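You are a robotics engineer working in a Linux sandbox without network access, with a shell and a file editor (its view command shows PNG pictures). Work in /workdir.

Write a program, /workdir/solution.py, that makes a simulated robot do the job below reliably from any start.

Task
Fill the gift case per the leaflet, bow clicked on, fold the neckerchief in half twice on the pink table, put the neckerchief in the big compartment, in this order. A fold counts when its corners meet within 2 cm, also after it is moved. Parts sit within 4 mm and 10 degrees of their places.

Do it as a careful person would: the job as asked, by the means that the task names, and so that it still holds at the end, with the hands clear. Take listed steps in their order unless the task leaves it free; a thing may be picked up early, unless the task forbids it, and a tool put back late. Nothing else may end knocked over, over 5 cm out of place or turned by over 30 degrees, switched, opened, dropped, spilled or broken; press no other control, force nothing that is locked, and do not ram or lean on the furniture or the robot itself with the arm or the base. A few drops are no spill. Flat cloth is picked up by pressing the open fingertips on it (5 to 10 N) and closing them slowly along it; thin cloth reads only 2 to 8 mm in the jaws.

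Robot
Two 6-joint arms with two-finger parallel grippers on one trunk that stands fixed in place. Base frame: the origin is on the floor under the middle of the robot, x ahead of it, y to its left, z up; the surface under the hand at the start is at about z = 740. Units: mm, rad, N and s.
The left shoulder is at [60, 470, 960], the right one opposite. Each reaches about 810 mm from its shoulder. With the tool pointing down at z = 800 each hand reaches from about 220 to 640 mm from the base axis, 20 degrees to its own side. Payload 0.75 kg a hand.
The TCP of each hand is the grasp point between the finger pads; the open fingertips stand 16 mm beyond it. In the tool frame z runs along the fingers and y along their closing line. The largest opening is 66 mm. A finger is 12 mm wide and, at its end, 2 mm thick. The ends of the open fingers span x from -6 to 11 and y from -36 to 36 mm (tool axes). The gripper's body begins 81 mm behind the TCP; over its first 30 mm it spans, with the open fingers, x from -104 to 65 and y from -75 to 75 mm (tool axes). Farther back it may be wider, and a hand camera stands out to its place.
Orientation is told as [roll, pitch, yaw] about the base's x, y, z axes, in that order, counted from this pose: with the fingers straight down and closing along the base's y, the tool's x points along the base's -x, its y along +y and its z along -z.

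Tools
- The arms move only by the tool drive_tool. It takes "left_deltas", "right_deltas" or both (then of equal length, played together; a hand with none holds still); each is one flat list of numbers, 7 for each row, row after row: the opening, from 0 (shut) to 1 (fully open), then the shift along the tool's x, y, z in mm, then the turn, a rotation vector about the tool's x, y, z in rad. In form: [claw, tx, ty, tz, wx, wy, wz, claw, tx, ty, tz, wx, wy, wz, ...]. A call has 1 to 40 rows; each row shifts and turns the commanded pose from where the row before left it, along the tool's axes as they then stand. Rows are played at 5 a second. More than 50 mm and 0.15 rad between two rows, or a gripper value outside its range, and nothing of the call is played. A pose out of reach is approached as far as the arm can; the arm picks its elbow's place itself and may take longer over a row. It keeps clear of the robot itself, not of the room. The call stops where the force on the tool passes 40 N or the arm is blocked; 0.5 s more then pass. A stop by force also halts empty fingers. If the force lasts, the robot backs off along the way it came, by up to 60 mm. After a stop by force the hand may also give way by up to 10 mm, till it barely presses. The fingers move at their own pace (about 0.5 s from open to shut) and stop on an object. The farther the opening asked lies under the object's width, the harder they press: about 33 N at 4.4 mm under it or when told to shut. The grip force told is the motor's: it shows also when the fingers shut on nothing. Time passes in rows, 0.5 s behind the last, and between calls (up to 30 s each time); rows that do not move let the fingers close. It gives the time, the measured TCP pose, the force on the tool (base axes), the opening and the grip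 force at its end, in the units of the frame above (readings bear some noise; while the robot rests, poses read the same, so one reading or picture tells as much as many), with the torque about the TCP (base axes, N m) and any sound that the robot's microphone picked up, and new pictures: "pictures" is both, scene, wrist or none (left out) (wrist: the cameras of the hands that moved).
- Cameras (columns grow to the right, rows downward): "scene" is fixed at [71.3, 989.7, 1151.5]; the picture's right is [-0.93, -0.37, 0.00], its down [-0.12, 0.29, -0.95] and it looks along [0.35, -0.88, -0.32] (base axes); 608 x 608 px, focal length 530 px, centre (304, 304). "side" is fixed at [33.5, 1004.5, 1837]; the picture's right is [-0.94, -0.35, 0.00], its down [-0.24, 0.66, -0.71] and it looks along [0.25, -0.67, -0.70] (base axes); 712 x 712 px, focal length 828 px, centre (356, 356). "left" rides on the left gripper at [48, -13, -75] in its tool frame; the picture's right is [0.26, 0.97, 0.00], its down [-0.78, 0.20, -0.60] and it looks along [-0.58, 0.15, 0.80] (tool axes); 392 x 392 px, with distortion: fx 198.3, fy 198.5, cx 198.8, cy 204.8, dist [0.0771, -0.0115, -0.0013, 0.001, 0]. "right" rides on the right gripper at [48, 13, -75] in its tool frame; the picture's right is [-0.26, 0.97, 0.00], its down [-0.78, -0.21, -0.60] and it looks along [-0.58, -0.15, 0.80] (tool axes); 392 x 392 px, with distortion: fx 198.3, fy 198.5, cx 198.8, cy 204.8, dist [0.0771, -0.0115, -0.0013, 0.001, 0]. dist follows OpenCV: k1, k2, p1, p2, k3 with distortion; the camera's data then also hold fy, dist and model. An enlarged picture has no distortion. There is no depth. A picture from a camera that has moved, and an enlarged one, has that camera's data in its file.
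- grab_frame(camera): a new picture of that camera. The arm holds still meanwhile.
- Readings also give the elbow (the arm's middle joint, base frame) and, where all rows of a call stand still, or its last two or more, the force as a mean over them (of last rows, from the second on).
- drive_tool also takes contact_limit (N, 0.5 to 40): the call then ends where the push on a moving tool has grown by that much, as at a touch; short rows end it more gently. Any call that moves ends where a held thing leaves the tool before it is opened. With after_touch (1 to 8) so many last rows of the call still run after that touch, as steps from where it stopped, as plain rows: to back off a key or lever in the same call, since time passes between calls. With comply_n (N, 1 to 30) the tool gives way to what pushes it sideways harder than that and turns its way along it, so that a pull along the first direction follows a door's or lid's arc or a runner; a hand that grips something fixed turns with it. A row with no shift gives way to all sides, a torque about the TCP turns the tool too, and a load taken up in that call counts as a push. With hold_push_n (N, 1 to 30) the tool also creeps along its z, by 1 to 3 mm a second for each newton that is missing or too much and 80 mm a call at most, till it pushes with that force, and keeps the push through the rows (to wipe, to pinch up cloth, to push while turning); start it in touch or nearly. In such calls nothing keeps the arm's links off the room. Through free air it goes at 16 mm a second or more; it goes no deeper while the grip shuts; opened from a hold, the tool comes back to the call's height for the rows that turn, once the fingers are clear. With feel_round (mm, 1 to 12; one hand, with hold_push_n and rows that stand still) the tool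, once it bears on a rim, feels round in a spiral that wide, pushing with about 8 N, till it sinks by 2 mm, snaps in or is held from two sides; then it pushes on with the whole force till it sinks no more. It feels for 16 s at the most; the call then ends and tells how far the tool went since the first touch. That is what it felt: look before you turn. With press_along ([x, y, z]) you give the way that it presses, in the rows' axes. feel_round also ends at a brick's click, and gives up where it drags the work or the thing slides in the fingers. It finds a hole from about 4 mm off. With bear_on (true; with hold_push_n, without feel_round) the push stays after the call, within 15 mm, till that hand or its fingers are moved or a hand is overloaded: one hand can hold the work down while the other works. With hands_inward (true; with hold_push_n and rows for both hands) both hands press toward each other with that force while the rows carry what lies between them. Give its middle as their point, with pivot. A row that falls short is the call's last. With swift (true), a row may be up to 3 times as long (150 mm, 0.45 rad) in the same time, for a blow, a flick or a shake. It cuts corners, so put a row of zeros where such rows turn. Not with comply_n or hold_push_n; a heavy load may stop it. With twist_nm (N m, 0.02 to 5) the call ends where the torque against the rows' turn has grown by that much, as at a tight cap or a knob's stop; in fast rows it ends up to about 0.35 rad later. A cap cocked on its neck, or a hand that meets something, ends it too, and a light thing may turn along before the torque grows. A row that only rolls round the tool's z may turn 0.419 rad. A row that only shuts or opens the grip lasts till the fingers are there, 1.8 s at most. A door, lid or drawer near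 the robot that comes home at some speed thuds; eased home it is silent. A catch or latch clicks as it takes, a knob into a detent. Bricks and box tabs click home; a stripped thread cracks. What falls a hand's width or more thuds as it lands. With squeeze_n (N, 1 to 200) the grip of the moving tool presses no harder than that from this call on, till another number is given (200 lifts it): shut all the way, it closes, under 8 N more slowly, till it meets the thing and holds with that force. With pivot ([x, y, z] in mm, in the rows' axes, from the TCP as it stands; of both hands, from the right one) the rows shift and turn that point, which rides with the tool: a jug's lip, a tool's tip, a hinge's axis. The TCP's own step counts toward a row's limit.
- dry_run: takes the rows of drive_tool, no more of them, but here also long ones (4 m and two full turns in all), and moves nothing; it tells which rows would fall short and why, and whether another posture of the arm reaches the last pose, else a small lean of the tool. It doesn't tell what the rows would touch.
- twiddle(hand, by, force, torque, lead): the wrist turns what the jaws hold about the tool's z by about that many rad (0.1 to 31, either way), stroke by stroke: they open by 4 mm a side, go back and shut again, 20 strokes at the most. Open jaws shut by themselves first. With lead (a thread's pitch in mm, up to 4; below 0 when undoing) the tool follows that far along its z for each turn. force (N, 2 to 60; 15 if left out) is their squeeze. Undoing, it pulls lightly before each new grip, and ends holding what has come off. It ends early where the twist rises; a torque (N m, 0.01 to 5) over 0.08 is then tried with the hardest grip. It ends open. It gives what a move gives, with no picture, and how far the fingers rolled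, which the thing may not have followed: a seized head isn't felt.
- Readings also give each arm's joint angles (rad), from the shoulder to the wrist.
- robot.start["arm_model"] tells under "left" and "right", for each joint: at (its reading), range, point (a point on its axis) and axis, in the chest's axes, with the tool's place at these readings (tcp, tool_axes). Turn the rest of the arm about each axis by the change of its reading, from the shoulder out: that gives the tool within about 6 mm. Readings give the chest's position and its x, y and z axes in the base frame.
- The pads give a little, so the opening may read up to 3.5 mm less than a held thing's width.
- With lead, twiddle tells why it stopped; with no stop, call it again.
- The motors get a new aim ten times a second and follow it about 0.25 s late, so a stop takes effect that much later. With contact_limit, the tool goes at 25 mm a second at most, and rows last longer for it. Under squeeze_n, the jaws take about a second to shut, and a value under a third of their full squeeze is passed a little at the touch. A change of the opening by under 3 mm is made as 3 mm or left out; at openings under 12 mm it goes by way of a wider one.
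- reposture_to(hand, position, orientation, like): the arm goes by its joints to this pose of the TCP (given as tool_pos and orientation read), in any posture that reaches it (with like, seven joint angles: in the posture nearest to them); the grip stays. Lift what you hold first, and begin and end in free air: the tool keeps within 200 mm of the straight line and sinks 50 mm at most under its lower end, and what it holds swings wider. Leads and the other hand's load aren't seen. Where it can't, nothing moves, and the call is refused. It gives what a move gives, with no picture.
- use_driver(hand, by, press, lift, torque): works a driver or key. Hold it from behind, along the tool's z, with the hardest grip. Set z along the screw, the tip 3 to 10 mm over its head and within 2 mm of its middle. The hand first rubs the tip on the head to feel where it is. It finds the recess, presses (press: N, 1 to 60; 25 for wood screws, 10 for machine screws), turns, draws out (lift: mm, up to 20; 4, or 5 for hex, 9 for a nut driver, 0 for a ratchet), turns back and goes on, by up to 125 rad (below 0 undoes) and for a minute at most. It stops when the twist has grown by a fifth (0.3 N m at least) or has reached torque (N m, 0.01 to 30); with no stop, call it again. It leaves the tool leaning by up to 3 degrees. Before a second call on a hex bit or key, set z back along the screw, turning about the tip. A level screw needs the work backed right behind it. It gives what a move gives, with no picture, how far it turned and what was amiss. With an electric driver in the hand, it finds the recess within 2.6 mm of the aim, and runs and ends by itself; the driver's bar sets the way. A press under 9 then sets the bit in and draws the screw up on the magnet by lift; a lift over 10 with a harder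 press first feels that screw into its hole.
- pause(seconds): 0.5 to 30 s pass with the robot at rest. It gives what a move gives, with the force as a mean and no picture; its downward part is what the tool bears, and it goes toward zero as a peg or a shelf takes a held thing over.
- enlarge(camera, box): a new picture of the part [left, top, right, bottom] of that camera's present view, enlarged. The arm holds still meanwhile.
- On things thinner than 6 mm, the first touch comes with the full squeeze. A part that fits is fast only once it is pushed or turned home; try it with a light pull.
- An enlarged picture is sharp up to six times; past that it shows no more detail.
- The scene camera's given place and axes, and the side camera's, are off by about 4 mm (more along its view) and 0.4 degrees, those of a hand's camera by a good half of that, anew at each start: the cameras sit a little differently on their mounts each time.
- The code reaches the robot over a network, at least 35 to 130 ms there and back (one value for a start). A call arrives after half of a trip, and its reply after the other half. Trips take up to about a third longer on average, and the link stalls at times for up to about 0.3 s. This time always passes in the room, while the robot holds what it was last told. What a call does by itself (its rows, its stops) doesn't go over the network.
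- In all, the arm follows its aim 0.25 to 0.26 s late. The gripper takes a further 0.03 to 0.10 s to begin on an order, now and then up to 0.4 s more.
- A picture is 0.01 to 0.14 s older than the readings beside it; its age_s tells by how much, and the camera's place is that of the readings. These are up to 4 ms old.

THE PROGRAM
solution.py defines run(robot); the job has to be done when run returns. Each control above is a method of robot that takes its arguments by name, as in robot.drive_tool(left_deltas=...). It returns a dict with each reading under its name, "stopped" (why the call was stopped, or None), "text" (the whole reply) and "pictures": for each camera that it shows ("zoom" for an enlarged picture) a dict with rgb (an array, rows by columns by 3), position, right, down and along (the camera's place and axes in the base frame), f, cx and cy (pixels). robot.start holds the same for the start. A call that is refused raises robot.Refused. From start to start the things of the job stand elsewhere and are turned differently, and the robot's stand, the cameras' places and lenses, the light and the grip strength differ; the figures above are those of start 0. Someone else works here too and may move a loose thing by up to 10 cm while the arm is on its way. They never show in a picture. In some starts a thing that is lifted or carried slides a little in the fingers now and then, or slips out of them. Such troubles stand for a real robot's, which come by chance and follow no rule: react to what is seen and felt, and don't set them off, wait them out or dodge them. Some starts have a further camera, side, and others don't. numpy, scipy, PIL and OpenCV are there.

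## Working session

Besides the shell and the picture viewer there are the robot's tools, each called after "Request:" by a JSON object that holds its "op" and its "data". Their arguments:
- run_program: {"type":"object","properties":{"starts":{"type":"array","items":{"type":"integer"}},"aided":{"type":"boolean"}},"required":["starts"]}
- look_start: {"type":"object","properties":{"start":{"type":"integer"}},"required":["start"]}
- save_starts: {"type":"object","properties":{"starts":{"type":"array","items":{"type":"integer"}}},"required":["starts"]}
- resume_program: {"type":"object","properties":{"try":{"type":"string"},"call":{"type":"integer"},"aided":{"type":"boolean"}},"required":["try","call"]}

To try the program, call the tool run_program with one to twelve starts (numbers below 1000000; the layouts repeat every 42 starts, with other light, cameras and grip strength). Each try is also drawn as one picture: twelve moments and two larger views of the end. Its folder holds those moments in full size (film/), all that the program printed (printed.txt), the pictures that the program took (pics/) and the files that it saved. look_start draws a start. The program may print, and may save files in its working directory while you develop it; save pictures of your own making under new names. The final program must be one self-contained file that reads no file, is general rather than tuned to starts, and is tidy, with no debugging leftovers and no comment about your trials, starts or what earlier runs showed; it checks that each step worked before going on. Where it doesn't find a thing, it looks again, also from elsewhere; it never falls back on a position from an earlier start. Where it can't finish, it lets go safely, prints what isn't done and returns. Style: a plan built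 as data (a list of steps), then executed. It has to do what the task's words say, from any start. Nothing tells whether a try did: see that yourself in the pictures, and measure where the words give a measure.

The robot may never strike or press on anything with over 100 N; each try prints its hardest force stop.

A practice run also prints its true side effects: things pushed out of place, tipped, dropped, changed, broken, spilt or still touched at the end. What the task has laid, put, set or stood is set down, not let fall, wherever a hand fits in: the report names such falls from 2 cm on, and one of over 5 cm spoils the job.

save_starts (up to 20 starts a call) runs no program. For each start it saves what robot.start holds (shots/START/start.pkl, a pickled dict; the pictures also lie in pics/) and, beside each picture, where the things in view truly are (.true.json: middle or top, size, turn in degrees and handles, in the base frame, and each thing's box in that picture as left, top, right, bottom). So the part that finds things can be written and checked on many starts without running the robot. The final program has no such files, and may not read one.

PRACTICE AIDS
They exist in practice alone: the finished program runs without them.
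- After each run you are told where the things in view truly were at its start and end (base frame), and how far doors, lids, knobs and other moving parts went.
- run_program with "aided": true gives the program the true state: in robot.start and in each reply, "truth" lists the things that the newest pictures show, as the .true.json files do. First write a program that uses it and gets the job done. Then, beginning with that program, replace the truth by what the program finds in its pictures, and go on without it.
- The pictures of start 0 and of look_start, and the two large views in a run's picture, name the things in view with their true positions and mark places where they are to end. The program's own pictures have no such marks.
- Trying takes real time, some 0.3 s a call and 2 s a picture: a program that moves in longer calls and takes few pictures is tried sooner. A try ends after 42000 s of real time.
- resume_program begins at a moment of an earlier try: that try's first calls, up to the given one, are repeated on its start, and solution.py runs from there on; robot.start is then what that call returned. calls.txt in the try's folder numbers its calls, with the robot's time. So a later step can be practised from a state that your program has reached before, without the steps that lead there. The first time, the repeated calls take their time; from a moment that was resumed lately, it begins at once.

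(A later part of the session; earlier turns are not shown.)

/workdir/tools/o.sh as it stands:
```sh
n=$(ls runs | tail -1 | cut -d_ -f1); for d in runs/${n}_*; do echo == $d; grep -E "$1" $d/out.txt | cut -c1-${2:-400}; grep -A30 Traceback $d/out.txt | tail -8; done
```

Request:
{"op": "run_program", "data": {"starts": [3,5,7], "aided": true}}

```text
start 3: the program ran to its end; ended at 152 s after 91 calls; force stops 0; side effects: wg card is still touched; picture: runs/019_start3/film.png
truly, at the start (base frame, mm): long divider middle [468.0, 384.0, 759.0], turned -105.0 degrees; short divider middle [285.0, 333.0, 765.0], turned -90.0 degrees; short divider middle [285.0, 297.0, 765.0], turned -90.0 degrees; short divider middle [285.0, 261.0, 765.0], turned -90.0 degrees; greeting card middle [285.0, 369.0, 767.0], turned 0.0 degrees; soap box middle [658.0, 245.0, 779.0], turned 167.0 degrees; rose water bottle middle [659.0, 353.0, 785.0], turned -116.0 degrees; amber oil bottle middle [554.0, 239.0, 785.0], turned -101.0 degrees; incense box middle [275.0, 497.0, 779.0], turned 113.0 degrees; red bow middle [359.0, 325.0, 752.0], turned -66.0 degrees; neckerchief middle [482.0, -276.0, 740.0], its own corners [[321.0, -97.0, 740.0], [303.0, -437.0, 740.0], [643.0, -455.0, 740.0], [661.0, -115.0, 740.0]], 100% lying open; pink table top [580.0, -70.0, 740.0], turned -90.0 degrees; big compartment top [447.0, 45.0, 746.0], turned -90.0 degrees; gift case middle [415.0, 45.0, 765.0], turned -90.0 degrees
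truly, at the end (base frame, mm): long divider middle [468.0, 384.0, 759.0], turned -105.0 degrees; short divider middle [285.0, 333.0, 765.0], turned -90.0 degrees; short divider middle [285.0, 297.0, 765.0], turned -90.0 degrees; short divider middle [285.0, 261.0, 765.0], turned -90.0 degrees; greeting card middle [534.0, 1.0, 820.0], turned 90.0 degrees; soap box middle [658.0, 245.0, 779.0], turned 167.0 degrees; rose water bottle middle [659.0, 353.0, 785.0], turned -116.0 degrees; amber oil bottle middle [554.0, 239.0, 785.0], turned -101.0 degrees; incense box middle [275.0, 497.0, 779.0], turned 113.0 degrees; red bow middle [359.0, 325.0, 752.0], turned -66.0 degrees; neckerchief middle [482.0, -276.0, 740.0], its own corners [[321.0, -97.0, 740.0], [303.0, -437.0, 740.0], [643.0, -455.0, 740.0], [661.0, -115.0, 740.0]], 100% lying open; pink table top [580.0, -70.0, 740.0], turned -90.0 degrees; big compartment top [428.0, 63.0, 746.0], turned -91.0 degrees; gift case middle [397.0, 63.0, 765.0], turned -91.0 degrees; gift case leaflet middle [781.0, -74.0, 873.0], turned -79.0 degrees

start 5: the program ran to its end; ended at 117 s after 74 calls; force stops 0; side effects: none; picture: runs/019_start5/film.png
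truly, at the start (base frame, mm): long divider middle [415.0, 202.0, 765.0], turned 0.0 degrees; short divider middle [285.0, 333.0, 765.0], turned -90.0 degrees; short divider middle [285.0, 297.0, 765.0], turned -90.0 degrees; short divider middle [285.0, 261.0, 765.0], turned -90.0 degrees; greeting card middle [285.0, 369.0, 767.0], turned 0.0 degrees; soap box middle [672.0, 214.0, 779.0], turned 159.0 degrees; rose water bottle middle [521.0, 252.0, 785.0], turned 88.0 degrees; amber oil bottle middle [565.0, 422.0, 785.0], turned -13.0 degrees; incense box middle [579.0, 353.0, 779.0], turned 22.0 degrees; red bow middle [337.0, 464.0, 752.0], turned 40.0 degrees; neckerchief middle [432.0, -327.0, 740.0], its own corners [[268.0, -151.0, 740.0], [256.0, -491.0, 740.0], [596.0, -503.0, 740.0], [608.0, -163.0, 740.0]], 100% lying open; pink table top [580.0, -70.0, 740.0], turned -90.0 degrees; big compartment top [447.0, 45.0, 746.0], turned -90.0 degrees; gift case middle [415.0, 45.0, 765.0], turned -90.0 degrees
truly, at the end (base frame, mm): long divider middle [415.0, 202.0, 765.0], turned 0.0 degrees; short divider middle [285.0, 333.0, 765.0], turned -90.0 degrees; short divider middle [285.0, 297.0, 765.0], turned -90.0 degrees; short divider middle [285.0, 261.0, 765.0], turned -90.0 degrees; greeting card middle [534.0, 5.0, 799.0], turned 90.0 degrees; soap box middle [672.0, 214.0, 779.0], turned 159.0 degrees; rose water bottle middle [521.0, 252.0, 785.0], turned 88.0 degrees; amber oil bottle middle [565.0, 422.0, 785.0], turned -13.0 degrees; incense box middle [579.0, 353.0, 779.0], turned 22.0 degrees; red bow middle [337.0, 464.0, 752.0], turned 40.0 degrees; neckerchief middle [432.0, -327.0, 740.0], its own corners [[268.0, -151.0, 740.0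], [256.0, -491.0, 740.0], [596.0, -503.0, 740.0], [608.0, -163.0, 740.0]], 100% lying open; pink table top [580.0, -70.0, 740.0], turned -90.0 degrees; big compartment top [427.0, 66.0, 746.0], turned -90.0 degrees; gift case middle [395.0, 66.0, 765.0], turned -90.0 degrees

start 7: the program ran to its end; ended at 78 s after 40 calls; force stops 0; side effects: none; picture: runs/019_start7/film.png
truly, at the start (base frame, mm): long divider middle [415.0, 202.0, 765.0], turned 0.0 degrees; short divider middle [285.0, 333.0, 765.0], turned -90.0 degrees; short divider middle [285.0, 297.0, 765.0], turned -90.0 degrees; short divider middle [285.0, 261.0, 765.0], turned -90.0 degrees; greeting card middle [285.0, 369.0, 767.0], turned 0.0 degrees; soap box middle [471.0, 279.0, 779.0], turned 174.0 degrees; rose water bottle middle [379.0, 380.0, 785.0], turned -135.0 degrees; amber oil bottle middle [669.0, 220.0, 785.0], turned -114.0 degrees; incense box middle [470.0, 474.0, 779.0], turned -65.0 degrees; red bow middle [510.0, 358.0, 752.0], turned -21.0 degrees; neckerchief middle [431.0, -298.0, 740.0], its own corners [[276.0, -114.0, 740.0], [247.0, -453.0, 740.0], [586.0, -482.0, 740.0], [615.0, -143.0, 740.0]], 100% lying open; pink table top [580.0, -70.0, 740.0], turned -90.0 degrees; big compartment top [447.0, 45.0, 746.0], turned -90.0 degrees; gift case middle [415.0, 45.0, 765.0], turned -90.0 degrees
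truly, at the end (base frame, mm): long divider middle [415.0, 202.0, 765.0], turned 0.0 degrees; short divider middle [285.0, 333.0, 765.0], turned -90.0 degrees; short divider middle [285.0, 297.0, 765.0], turned -90.0 degrees; short divider middle [285.0, 261.0, 765.0], turned -90.0 degrees; greeting card middle [285.0, 369.0, 767.0], turned 0.0 degrees; soap box middle [471.0, 279.0, 779.0], turned 174.0 degrees; rose water bottle middle [379.0, 380.0, 785.0], turned -135.0 degrees; amber oil bottle middle [669.0, 220.0, 785.0], turned -114.0 degrees; incense box middle [470.0, 474.0, 779.0], turned -65.0 degrees; red bow middle [510.0, 358.0, 752.0], turned -21.0 degrees; neckerchief middle [431.0, -298.0, 740.0], its own corners [[276.0, -114.0, 740.0], [247.0, -453.0, 740.0], [586.0, -482.0, 740.0], [615.0, -143.0, 740.0]], 100% lying open; pink table top [580.0, -70.0, 740.0], turned -90.0 degrees; big compartment top [427.0, 66.0, 746.0], turned -90.0 degrees; gift case middle [396.0, 66.0, 765.0], turned -90.0 degrees
```

```bash
cd /workdir; sh tools/o.sh 'PULL|take|gripped|held|ERR [^g]|ERR gr|SEATED|TROUBLE|GONE|STOP|entered|misfit|down' 150
```

```text
== runs/019_start3
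83 PULLED [-19.3  19.8   0.    1. ] [-249.6  304.   -21. ] yaw 0.0 tilt 0 case [396.0, 65.0] -90.0
83 take greeting card left 2.38 [-16.1  26.  120.1  -8.8  63.2  -9.8] 30.00
90 ERR greet [0.6 0.  0. ] 0 MISSING []
94 gripped 0.80
101 held [ 0.4 -0.2 -2.   0.1 -0.3 -0. ]
101 ERR greet [1.1 1.1 1.8] 0 MISSING []
109 entered [-0.1  0.2 -3. ] [ 7.4 -5.2  0.8]
110 down [ 0.4 -0.1  4. ] [-4.   3.9  7.3] []
113 held [ 0.6 -0.3 -2.7  0.2 -0.1 -0. ]
113 ERR greet [2.1 1.2 2.6] -0 MISSING []
122 entered [ 0.9  1.1 -0.2] [ 6.1 -4.2 -1.8]
124 down [ 1.7 -0.1  4.3] [-7.5  7.4  8.9] []
127 held [ 0.6 -0.3 -2.8  0.1 -0.2 -0. ]
127 ERR greet [1.3 1.3 3. ] 0 MISSING []
136 entered [0.3 0.2 4.7] [ 1.2 -0.7 -0.2]
139 held [ 0.5 -0.3 -2.7  0.1 -0.3 -0. ]
139 ERR greet [1.9 1.2 2.7] -0 MISSING []
149 entered [-0.1  1.7 -0.9] [-0.3 -0.2 -1.8]
150 down [ 1.3 -0.8  4.4] [-5.3  4.3  5.1] []
  File "solution.py", line 1371, in fit_part
    seat(world, arm, place)
    ~~~~^^^^^^^^^^^^^^^^^^^
  File "solution.py", line 1350, in seat
    raise Trouble("it does not go in")
<run_path>.Trouble: it does not go in

real 166.67647695541382 cpu 26.32987792
== runs/019_start5
78 PULLED [-19.8  20.7   0.    1. ] [-248.6  303.   -21. ] yaw 0.0 tilt 0 case [395.0, 66.0] -90.0
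78 take greeting card left 2.40 [-16.9  29.5 116.1 -10.3  68.5 -10.2] 35.00
84 ERR greet [-0.4  0.7  0. ] 0 MISSING []
88 gripped 1.00
95 held [ 0.1  0.1 -0.1  0.2 -0.2 -0.2]
95 ERR greet [ 0.4 -0.7  0.4] 0 MISSING []
103 entered [-0.1 -0.1  1.5] [-1.3  1.5 -0.6]
104 down [ 0.8 -0.6  2.3] [-1.3  1.4  4.2] []
107 SEATED greet True [-0.7 -0.2  2.3] 0.40 true [ 0.4 -1.   2. ] yaw 90.0 tilt 0 case [395.0, 66.0] -90.0
107 take red bow left 1.47 [ -2.3  21.8 127.4  -0.5  40.8  -1.5] 10.00
117 TROUBLE it is not where it was
    arm = take(world, part, place.pose(world), place.height)
  File "solution.py", line 1265, in take
    ~^^^^^^^^^^^
  File "solution.py", line 1365, in fit_part
    arm = take(world, part, place.pose(world), place.height)
  File "solution.py", line 1265, in take
    raise Trouble("it is not where it was")
<run_path>.Trouble: it is not where it was

real 125.1259834766388 cpu 26.969469031
== runs/019_start7
78 PULLED [-19.8  20.9   0.    1. ] [-249.6  303.   -21. ] yaw 0.0 tilt 0 case [396.0, 66.0] -90.0
78 TROUBLE no way to grasp it
    arm = take(world, part, place.pose(world), place.height)
  File "solution.py", line 1248, in take
    ~^^^^^^^^^^^
  File "solution.py", line 1365, in fit_part
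    arm = take(world, part, place.pose(world), place.height)
  File "solution.py", line 1248, in take
    raise Trouble("no way to grasp it")
<run_path>.Trouble: no way to grasp it

real 80.38810610771179 cpu 19.662285634
```

```bash
cd /workdir; ls; ls src tools exp; wc -l src/*; ls runs | tail -10
```

```text
exp
pics
runs
shots
solution.py
src
start0
tmp
tools
exp:
base.py
cl.py
kin.py

src:
dev.py
s1_geometry.py
s2_shapes.py
s3_belief.py
s4_vision.py
s5_arm.py
s6_world.py
s7_routes.py
s8_parts.py
s9_assembly.py
sz_plan.py

tools:
b.sh
bund.py
cl.sh
col.py
core0.py
csim.py
ed.py
fing.py
fric.py
geo.py
lib.py
mont.py
o.sh
rect.py
reg.py
tab.py
tcase.py
tsurv.py
  143 src/dev.py
  105 src/s1_geometry.py
  138 src/s2_shapes.py
  117 src/s3_belief.py
  321 src/s4_vision.py
  111 src/s5_arm.py
  124 src/s6_world.py
  101 src/s7_routes.py
  129 src/s8_parts.py
  251 src/s9_assembly.py
   24 src/sz_plan.py
 1564 total
017_start0
017_start1
017_start6
018_start0
018_start1
018_start2
018_start6
019_start3
019_start5
019_start7
```

```bash
cd /workdir; cat src/s1_geometry.py src/s2_shapes.py src/s3_belief.py
```

```text
"""Fill the gift case, fold the neckerchief twice and lay it in the big compartment.

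All things are known by shape and colour only.  Their places, and the errors of the arms and
cameras, are estimated together from outlines in the pictures.  Units: mm, rad, N.
"""
import copy
import itertools

import cv2
import numpy as np
from numpy.linalg import inv, norm
from scipy.spatial import ConvexHull
from scipy.spatial.transform import Rotation

# ---------------------------------------------------------------------------------------------
# Geometry and kinematics
# ---------------------------------------------------------------------------------------------

TABLE_Z = 740.0
UP = np.array([0.0, 0.0, 1.0])
TOOL_DOWN = np.diag([-1.0, 1.0, -1.0, 1.0])
FINGERTIP = np.array([4.5, 0.0, 16.0])
FULL_OPENING = 66.0

SHOULDERS = {"left": np.array([60.0, 470.0, 960.0]), "right": np.array([60.0, -470.0, 960.0])}
LINKS = np.array([[0, 0, 0], [0, 0, 0], [59.5, 0, 300], [0, 0, 0], [0, 0, 300], [0, 0, 199.75]])
AXES = np.eye(3)[[2, 1, 1, 2, 1, 2]]
JOINT_MIN = np.array([-3.05, -1.81, 0.45, -3.05, 0.15, -3.05])
JOINT_MAX = np.array([3.05, 1.22, 2.9, 3.05, 2.19, 3.05])


class Trouble(Exception):
    """A step did not work out."""


def frame(shift=(0, 0, 0), turn=(0, 0, 0)):
    pose = np.eye(4)
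    pose[:3, :3] = cv2.Rodrigues(np.array(turn, float))[0]
    pose[:3, 3] = shift
    return pose


def yawed(angle):
    return frame(turn=(0, 0, angle))


def raised(pose, height):
    return frame((0, 0, height)) @ pose


def apply(pose, points):
    return np.asarray(points, float) @ pose[:3, :3].T + pose[:3, 3]


def turn_of(pose):
    return Rotation.from_matrix(pose[:3, :3]).as_rotvec()


def heading(vector):
    return np.arctan2(vector[1], vector[0])


def unit(vector):
    return vector / (norm(vector, axis=-1, keepdims=True) + 1e-12)


def line(start, end, step, turn_step=0.1):
    """Evenly spaced poses after start, up to end."""
    shift, turn = end[:3, 3] - start[:3, 3], turn_of(inv(start) @ end)
    count = int(max(norm(shift) / step, norm(turn) / turn_step)) + 1
    return [frame(shift * k / count) @ start @ frame(turn=turn * k / count) for k in range(1, count + 1)]


def link_frames(side, joints):
    frames = [frame(SHOULDERS[side])]
    for link, axis, angle in zip(LINKS, AXES, joints):
        frames.append(frames[-1] @ frame(link, axis * angle))
    return frames[1:]


def joints_for(side, pose):
    """Elbow-up joint angles for a tool pose; beyond reach the arm comes out straight."""
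    wrist = pose[:3, 3] - LINKS[5, 2] * pose[:3, 2] - SHOULDERS[side]
    upper, fore, crank = norm(LINKS[2]), LINKS[4, 2], np.arctan2(LINKS[2, 0], LINKS[2, 2])
    bend = np.arccos(np.clip((wrist @ wrist - upper ** 2 - fore ** 2) / (2 * upper * fore), -1, 1))
    waist = heading(wrist)
    shoulder = (np.arctan2(norm(wrist[:2]), wrist[2]) - crank
                - np.arctan2(fore * np.sin(bend), upper + fore * np.cos(bend)))
    elbow = bend + crank
    rest = (yawed(waist) @ frame(turn=(0, shoulder + elbow, 0))).T @ pose
    return np.array([waist, shoulder, elbow, heading(rest[:, 2]), np.arccos(np.clip(rest[2, 2], -1, 1)),
                     np.arctan2(rest[2, 1], -rest[2, 0])])


def joint_axes(frames):
    return np.array([f[:3, :3] @ axis for f, axis in zip(frames, AXES)]), np.array([f[:3, 3] for f in frames])


def gravity_torques(frames):
    axes, origins = joint_axes(frames)
    torques = np.zeros(6)
    for link, mass, centre in ((1, 0.8, (20, 0, 220)), (3, 0.7, (0, 0, 170)), (5, 0.9, (-10, 0, -110))):
        arms = apply(frames[link], centre) - origins
        torques[:link + 1] += (9.81e-3 * mass * (arms[:, 0] * axes[:, 1] - arms[:, 1] * axes[:, 0]))[:link + 1]
    return torques


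# ---------------------------------------------------------------------------------------------
# What things look like
# ---------------------------------------------------------------------------------------------

# Mean and spread of (red over green, blue over green, brightness), as logarithms, in a picture
# that is balanced on the table top.
TABLE_RGB = np.array([195.0, 152.0, 143.0])
COLOURS = {
    "table": ((0.23, -0.055, -0.08), (0.04, 0.035, 0.2)),
    "wood": ((0.28, -0.19, -1.0), (0.075, 0.05, 0.27)),
    "cream": ((0.055, -0.125, 0.15), (0.035, 0.04, 0.2)),
    "gold": ((0.29, -0.7, -0.55), (0.08, 0.14, 0.35)),
    "rack": ((0.04, -0.01, -0.72), (0.06, 0.035, 0.35)),
    "ply": ((0.24, -0.34, -0.4), (0.05, 0.055, 0.4)),
    "card": ((0.085, -0.1, -0.2), (0.05, 0.04, 0.3)),
    "black": ((0.09, -0.06, -1.28), (0.06, 0.04, 0.25)),
    "green": ((-0.22, -0.28, -0.6), (0.16, 0.08, 0.3)),
    "blue": ((-0.04, 0.32, -0.75), (0.14, 0.14, 0.3)),
    "rose": ((0.9, 0.25, -0.62), (0.2, 0.09, 0.25)),
    "amber": ((0.47, -0.92, -0.7), (0.1, 0.22, 0.25)),
    "red": ((1.08, 0.1, -0.95), (0.28, 0.08, 0.35)),
    "paper": ((0.05, -0.07, 0.18), (0.04, 0.045, 0.2)),
    "purple": ((0.5, 0.7, -0.4), (0.12, 0.2, 0.3)),
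}
PALE = {"cream", "card", "paper"}


def block(xs, ys, zs):
    return np.array(list(itertools.product(xs, ys, zs)), float)


def wall(xs, ys, height, radius):
    """A block whose top and upright edges are rounded."""
    points = []
    for rise, swing in itertools.product(np.radians([0, 30, 60, 90]), np.radians([0, 45, 90])):
        dx, dy, dz = radius * (1 - np.array([np.cos(rise) * np.cos(swing), np.cos(rise) * np.sin(swing),
                                             np.sin(rise)]))
        points.append(block((xs[0] + dx, xs[1] - dx), (ys[0] + dy, ys[1] - dy), (0, height - dz)))
    return np.vstack(points)


def turned(profile, centre=(0, 0), sides=20):
    """A round solid from (radius, height) pairs."""
    angles = np.arange(sides) * 2 * np.pi / sides
    return np.array([(centre[0] + r * np.cos(a), centre[1] + r * np.sin(a), z) for r, z in profile for a in angles])


class Shape:
    """A union of convex solids, each given as (corner points, colour name or None)."""

    def __init__(self, solids):
        self.points = np.vstack([points for points, _ in solids])
        self.colours = np.array([colour or "" for _, colour in solids], "U8")
        self.low, self.high = self.points.min(0), self.points.max(0)
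        self.middle, self.radius = (self.low + self.high) / 2, norm(self.high - self.low) / 2
        planes, edges, self.first_planes, first_point = [], [], [], 0
        for solid, (points, _) in enumerate(solids):
            hull = ConvexHull(points)
            _, firsts, faces = np.unique(hull.equations.round(5) + 0.0, axis=0, return_index=True,
                                         return_inverse=True)
            faces = faces.ravel() + len(planes)
            self.first_planes.append(len(planes))
            planes += list(hull.equations[firsts])
            for (face, corner), other in np.ndenumerate(hull.neighbors):
                if faces[face] < faces[other]:
                    ends = np.delete(hull.simplices[face], corner) + first_point
                    edges.append([*ends, faces[face], faces[other], solid])
            first_point += len(points)
        self.planes, self.edges = np.array(planes), np.array(edges)

    def distances(self, points):
        """From each point to each solid; negative inside, too small off its corners."""
        return np.maximum.reduceat(points @ self.planes[:, :3].T + self.planes[:, 3], self.first_planes, 1)

    def cast(self, origin, rays):
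        """How far each ray goes till it meets a solid, and which one that is."""
        slopes = rays @ self.planes[:, :3].T + 1e-12
        reach = -(self.planes[:, :3] @ origin + self.planes[:, 3]) / slopes
        enter = np.maximum.reduceat(np.where(slopes < 0, reach, -np.inf), self.first_planes, 1)
        leave = np.minimum.reduceat(np.where(slopes > 0, reach, np.inf), self.first_planes, 1)
        enter[(enter >= leave) | (enter <= 0)] = np.inf
        return enter.min(1), enter.argmin(1)


def centred(x, y, z):
    return block((-x / 2, x / 2), (-y / 2, y / 2), (-z / 2, z / 2))


def bottle(liquid, cap):
    return Shape([(turned([(19, -45), (19, 12.5), (12, 20)]), liquid),
                  (turned([(12.4, 20), (12.4, 42.5), (11.7, 44.3), (10, 45)]), cap)])


def fingers(opening):
    """Both fingers in the tool frame."""
    blade = np.vstack([block((-0.65, 9.7), (0, 0.25), (16,)), block((20.1,), (3.7, 22.5), (-35,)),
                       block((-25.9,), (7, 11), (-55,))])
    knuckle = np.vstack([block((21.4 + 7.1 * np.cos(a),), (9.6, 25), (-48.8 + 7.1 * np.sin(a),))
                         for a in np.radians([-10, 20, 50, 80, 110, 150, 200])])
    root = np.vstack([block((28.2,), (9.1, 26), (-49.8,)), block((-29,), (6, 25), (-55, -70)),
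                      block((23,), (9.1, 27), (-70,))])
    return Shape([((points + (0, opening / 2, 0)) * (1, side, 1), colour) for side in (1, -1)
                  for points, colour in ((blade, "black"), (knuckle, "black"), (root, None))])


# The case's frame lies on the table under its middle; x points to the wall with pin and clip.
FLOOR, RIM, PIN_X, CLIP_Y = 6.0, 36.0, 138.6, -60.0
CASE = Shape([(block((-135, 135), (-100, 100), (0, FLOOR)), "cream"),
              (wall((-142, -135), (-107, 107), RIM, 2.5), "wood"), (wall((135, 142), (-107, 107), RIM, 2.5), "wood"),
              (wall((-142, 142), (-107, -100), RIM, 2.5), "wood"), (wall((-142, 142), (100, 107), RIM, 2.5), "wood"),
              (turned([(2.5, RIM), (2.5, 43), (1.5, 44)], (PIN_X, 0), 12), "gold"),
              (block((135, 142), (-89, -31), (RIM, 50)), "gold")]
             + [(block((-135, -131), (y + 2.4 * s, y + 5.4 * s), (FLOOR, 34)), "wood")
                for y in (-50, 0, 50) for s in (1, -1)]
             + [(block((-79 + 2.9 * s, -79 + 5.9 * s), (96 * end, 100 * end), (FLOOR, 34)), "wood")
                for end in (1, -1) for s in (1, -1)])
LONG_RACK = Shape([(block((-110, 110), (-18, 18), (0, 18)), "rack")])
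SHORT_RACK = Shape([(block((-34, 34), (-66, 66), (0, 18)), "rack")])
LEAFLET = Shape([(np.vstack([block((0, 5), (-210, 210), (0,)), block((122, 127), (-210, 210), (265,))]), "paper"),
                 (np.vstack([block((8, 193), (-170, 170), (0,)), block((118,), (-170, 170), (230,))]), None)])
TABLE = Shape([(block((205, 955), (-900, 900), (TABLE_Z - 40, TABLE_Z)), "table")])
STAND = Shape([(block((-300, 160), (-700, 700), (760, 840)), None)])

# Each loose part's frame lies in its middle.
LONG_DIVIDER = Shape([(centred(199, 5, 38), "ply")]
                     + [(block((x - 5.4, x + 5.4), (2.5 * face, 6.5 * face), (-19, 9)), "wood")
                        for x in (-50, 0, 50) for face in (1, -1)])
SHORT_DIVIDER = Shape([(centred(53, 4, 38), "ply")])
CARD = Shape([(centred(50, 2, 42), "card")])
BOW = Shape([(turned([(12, -3), (18, 0), (18, 4), (10, 11)]), "red"), (turned([(8, -12), (8, -3)]), "red")])

# The arm's bulk, by the link that carries it.
ARM_SHAPES = {1: Shape([(block((-35, 35), (-50, 50), (-120, 80)), None), (block((-20, 20), (-25, 25), (0, 300)), None)]),
              3: Shape([(block((-28, 28), (-48, 48), (-25, 110)), None), (block((-24, 24), (-30, 30), (110, 315)), None)]),
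              5: Shape([(block((-33, 33), (-80, 80), (-102, -70)), None), (block((-28, 28), (-32, 32), (-205, -102)), None),
                        (block((-118, -25), (-26, 26), (-148, -97)), None), (block((49, 70), (-25, 25), (-102, -76)), None)])}


# ---------------------------------------------------------------------------------------------
# Where things are: one Kalman filter over all poses and all errors of the arms and cameras
# ---------------------------------------------------------------------------------------------

def on_table(shift, turn):
    """The spread of a pose that can only slide and turn on a level surface."""
    return shift, shift, 0, 0, 0, turn


def twists(axes, origins):
    """Motions (velocity at the base origin, spin) for turns about the given lines."""
    return np.c_[np.cross(origins, axes), axes].T


def free_twists(axes, origin):
    return np.c_[np.r_[axes, np.zeros((3, 3))], twists(axes.T, origin)]


class Belief:
    def __init__(self):
        self.mean, self.cov = np.zeros(0), np.zeros((0, 0))

    def add(self, spread):
        slots = np.arange(len(spread)) + len(self.mean)
        self.mean, self.cov = np.pad(self.mean, (0, len(spread))), np.pad(self.cov, (0, len(spread)))
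        self.loosen(slots, spread)
        return slots

    def clone(self, slots):
        order = np.r_[np.arange(len(self.mean)), slots]
        self.mean, self.cov = self.mean[order], self.cov[np.ix_(order, order)]
        return np.arange(len(order) - len(slots), len(order))

    def loosen(self, slots, spread):
        self.cov[slots, slots] += np.square(spread)

    def fade(self, slots, spread, keep=0.0):
        """Keeps only a share of what is known about these slots."""
        self.mean[slots] *= keep
        self.cov[slots] *= keep
        self.cov[:, slots] *= keep
        self.loosen(slots, np.array(spread) * np.sqrt(1 - keep ** 2))


class Node:
    """An uncertain pose, relative to a parent or to the base."""

    def __init__(self, belief, parent, anchor, spread, shape=None, name=""):
        self.belief, self.parent, self.anchor, self.shape, self.name = belief, parent, anchor, shape, name
        self.slots = belief.add(spread)

    def put(self, parent, anchor, spread):
        self.parent, self.anchor = parent, anchor
        self.belief.fade(self.slots, spread)

    def loosen(self, spread):
        self.belief.loosen(self.slots, spread)

    def local(self):
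        change = self.belief.mean[self.slots]
        return frame(self.anchor[:3, 3] + change[:3], change[3:]) @ frame(-self.anchor[:3, 3]) @ self.anchor

    def pose(self):
        return self.parent.pose() @ self.local() if self.parent else self.local()

    def motions(self):
        """How the pose moves with each number of the belief."""
        motions = self.parent.motions() if self.parent else np.zeros((6, len(self.belief.mean)))
        axes = self.parent.pose()[:3, :3] if self.parent else np.eye(3)
        motions[:, self.slots] = free_twists(axes, self.pose()[:3, 3])
        return motions


class Tool:
    """Where a hand truly is: its joint readings, corrected for their offsets and a displaced mount."""
    WOBBLE = (0.5, 0.5, 0.4, 0.0025, 0.0025, 0.002)

    def __init__(self, belief, side):
        self.belief, self.side = belief, side
        self.offsets = belief.add([0.03, 0.025, 0.025, 0.04, 0.04, 0.04])
        self.mount = Node(belief, None, frame(SHOULDERS[side]), (9, 9, 5, 0.008, 0.008, 0))
        self.wobble = belief.add(self.WOBBLE)
        self.joints, self.opening = np.zeros(6), FULL_OPENING

    def read(self, reply):
        pose = frame(reply[self.side + "_tool_pos"],
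                     Rotation.from_euler("xyz", reply[self.side + "_orientation"]).as_rotvec()) @ TOOL_DOWN
        joints = joints_for(self.side, pose)
        self.belief.fade(self.wobble, self.WOBBLE, 0.8 * np.exp(-norm(joints - self.joints) / 0.7))
        self.joints, self.opening = joints, reply[self.side + "_opening"]

    def errors(self):
        """The corrections at the arm's foot, in its joints and at its tip."""
        mean = self.belief.mean
        return (self.mount.local() @ frame(-SHOULDERS[self.side]), mean[self.offsets],
                frame(*mean[self.wobble].reshape(2, 3)))

    def frames(self):
        foot, offsets, tip = self.errors()
        frames = [foot @ f for f in link_frames(self.side, self.joints + offsets)]
        return frames[:-1] + [frames[-1] @ tip]

    def pose(self):
        return self.frames()[-1]

    def motions(self):
        frames, motions = self.frames(), self.mount.motions()
        motions[:, self.offsets] = twists(*joint_axes(frames))
        motions[:, self.wobble] = free_twists(frames[-1][:3, :3], frames[-1][:3, 3])
        return motions

    def readings_at(self, pose):
        """What the joints read when the hand truly is at pose."""
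        foot, offsets, tip = self.errors()
        return joints_for(self.side, inv(foot) @ pose @ inv(tip)) - offsets
```

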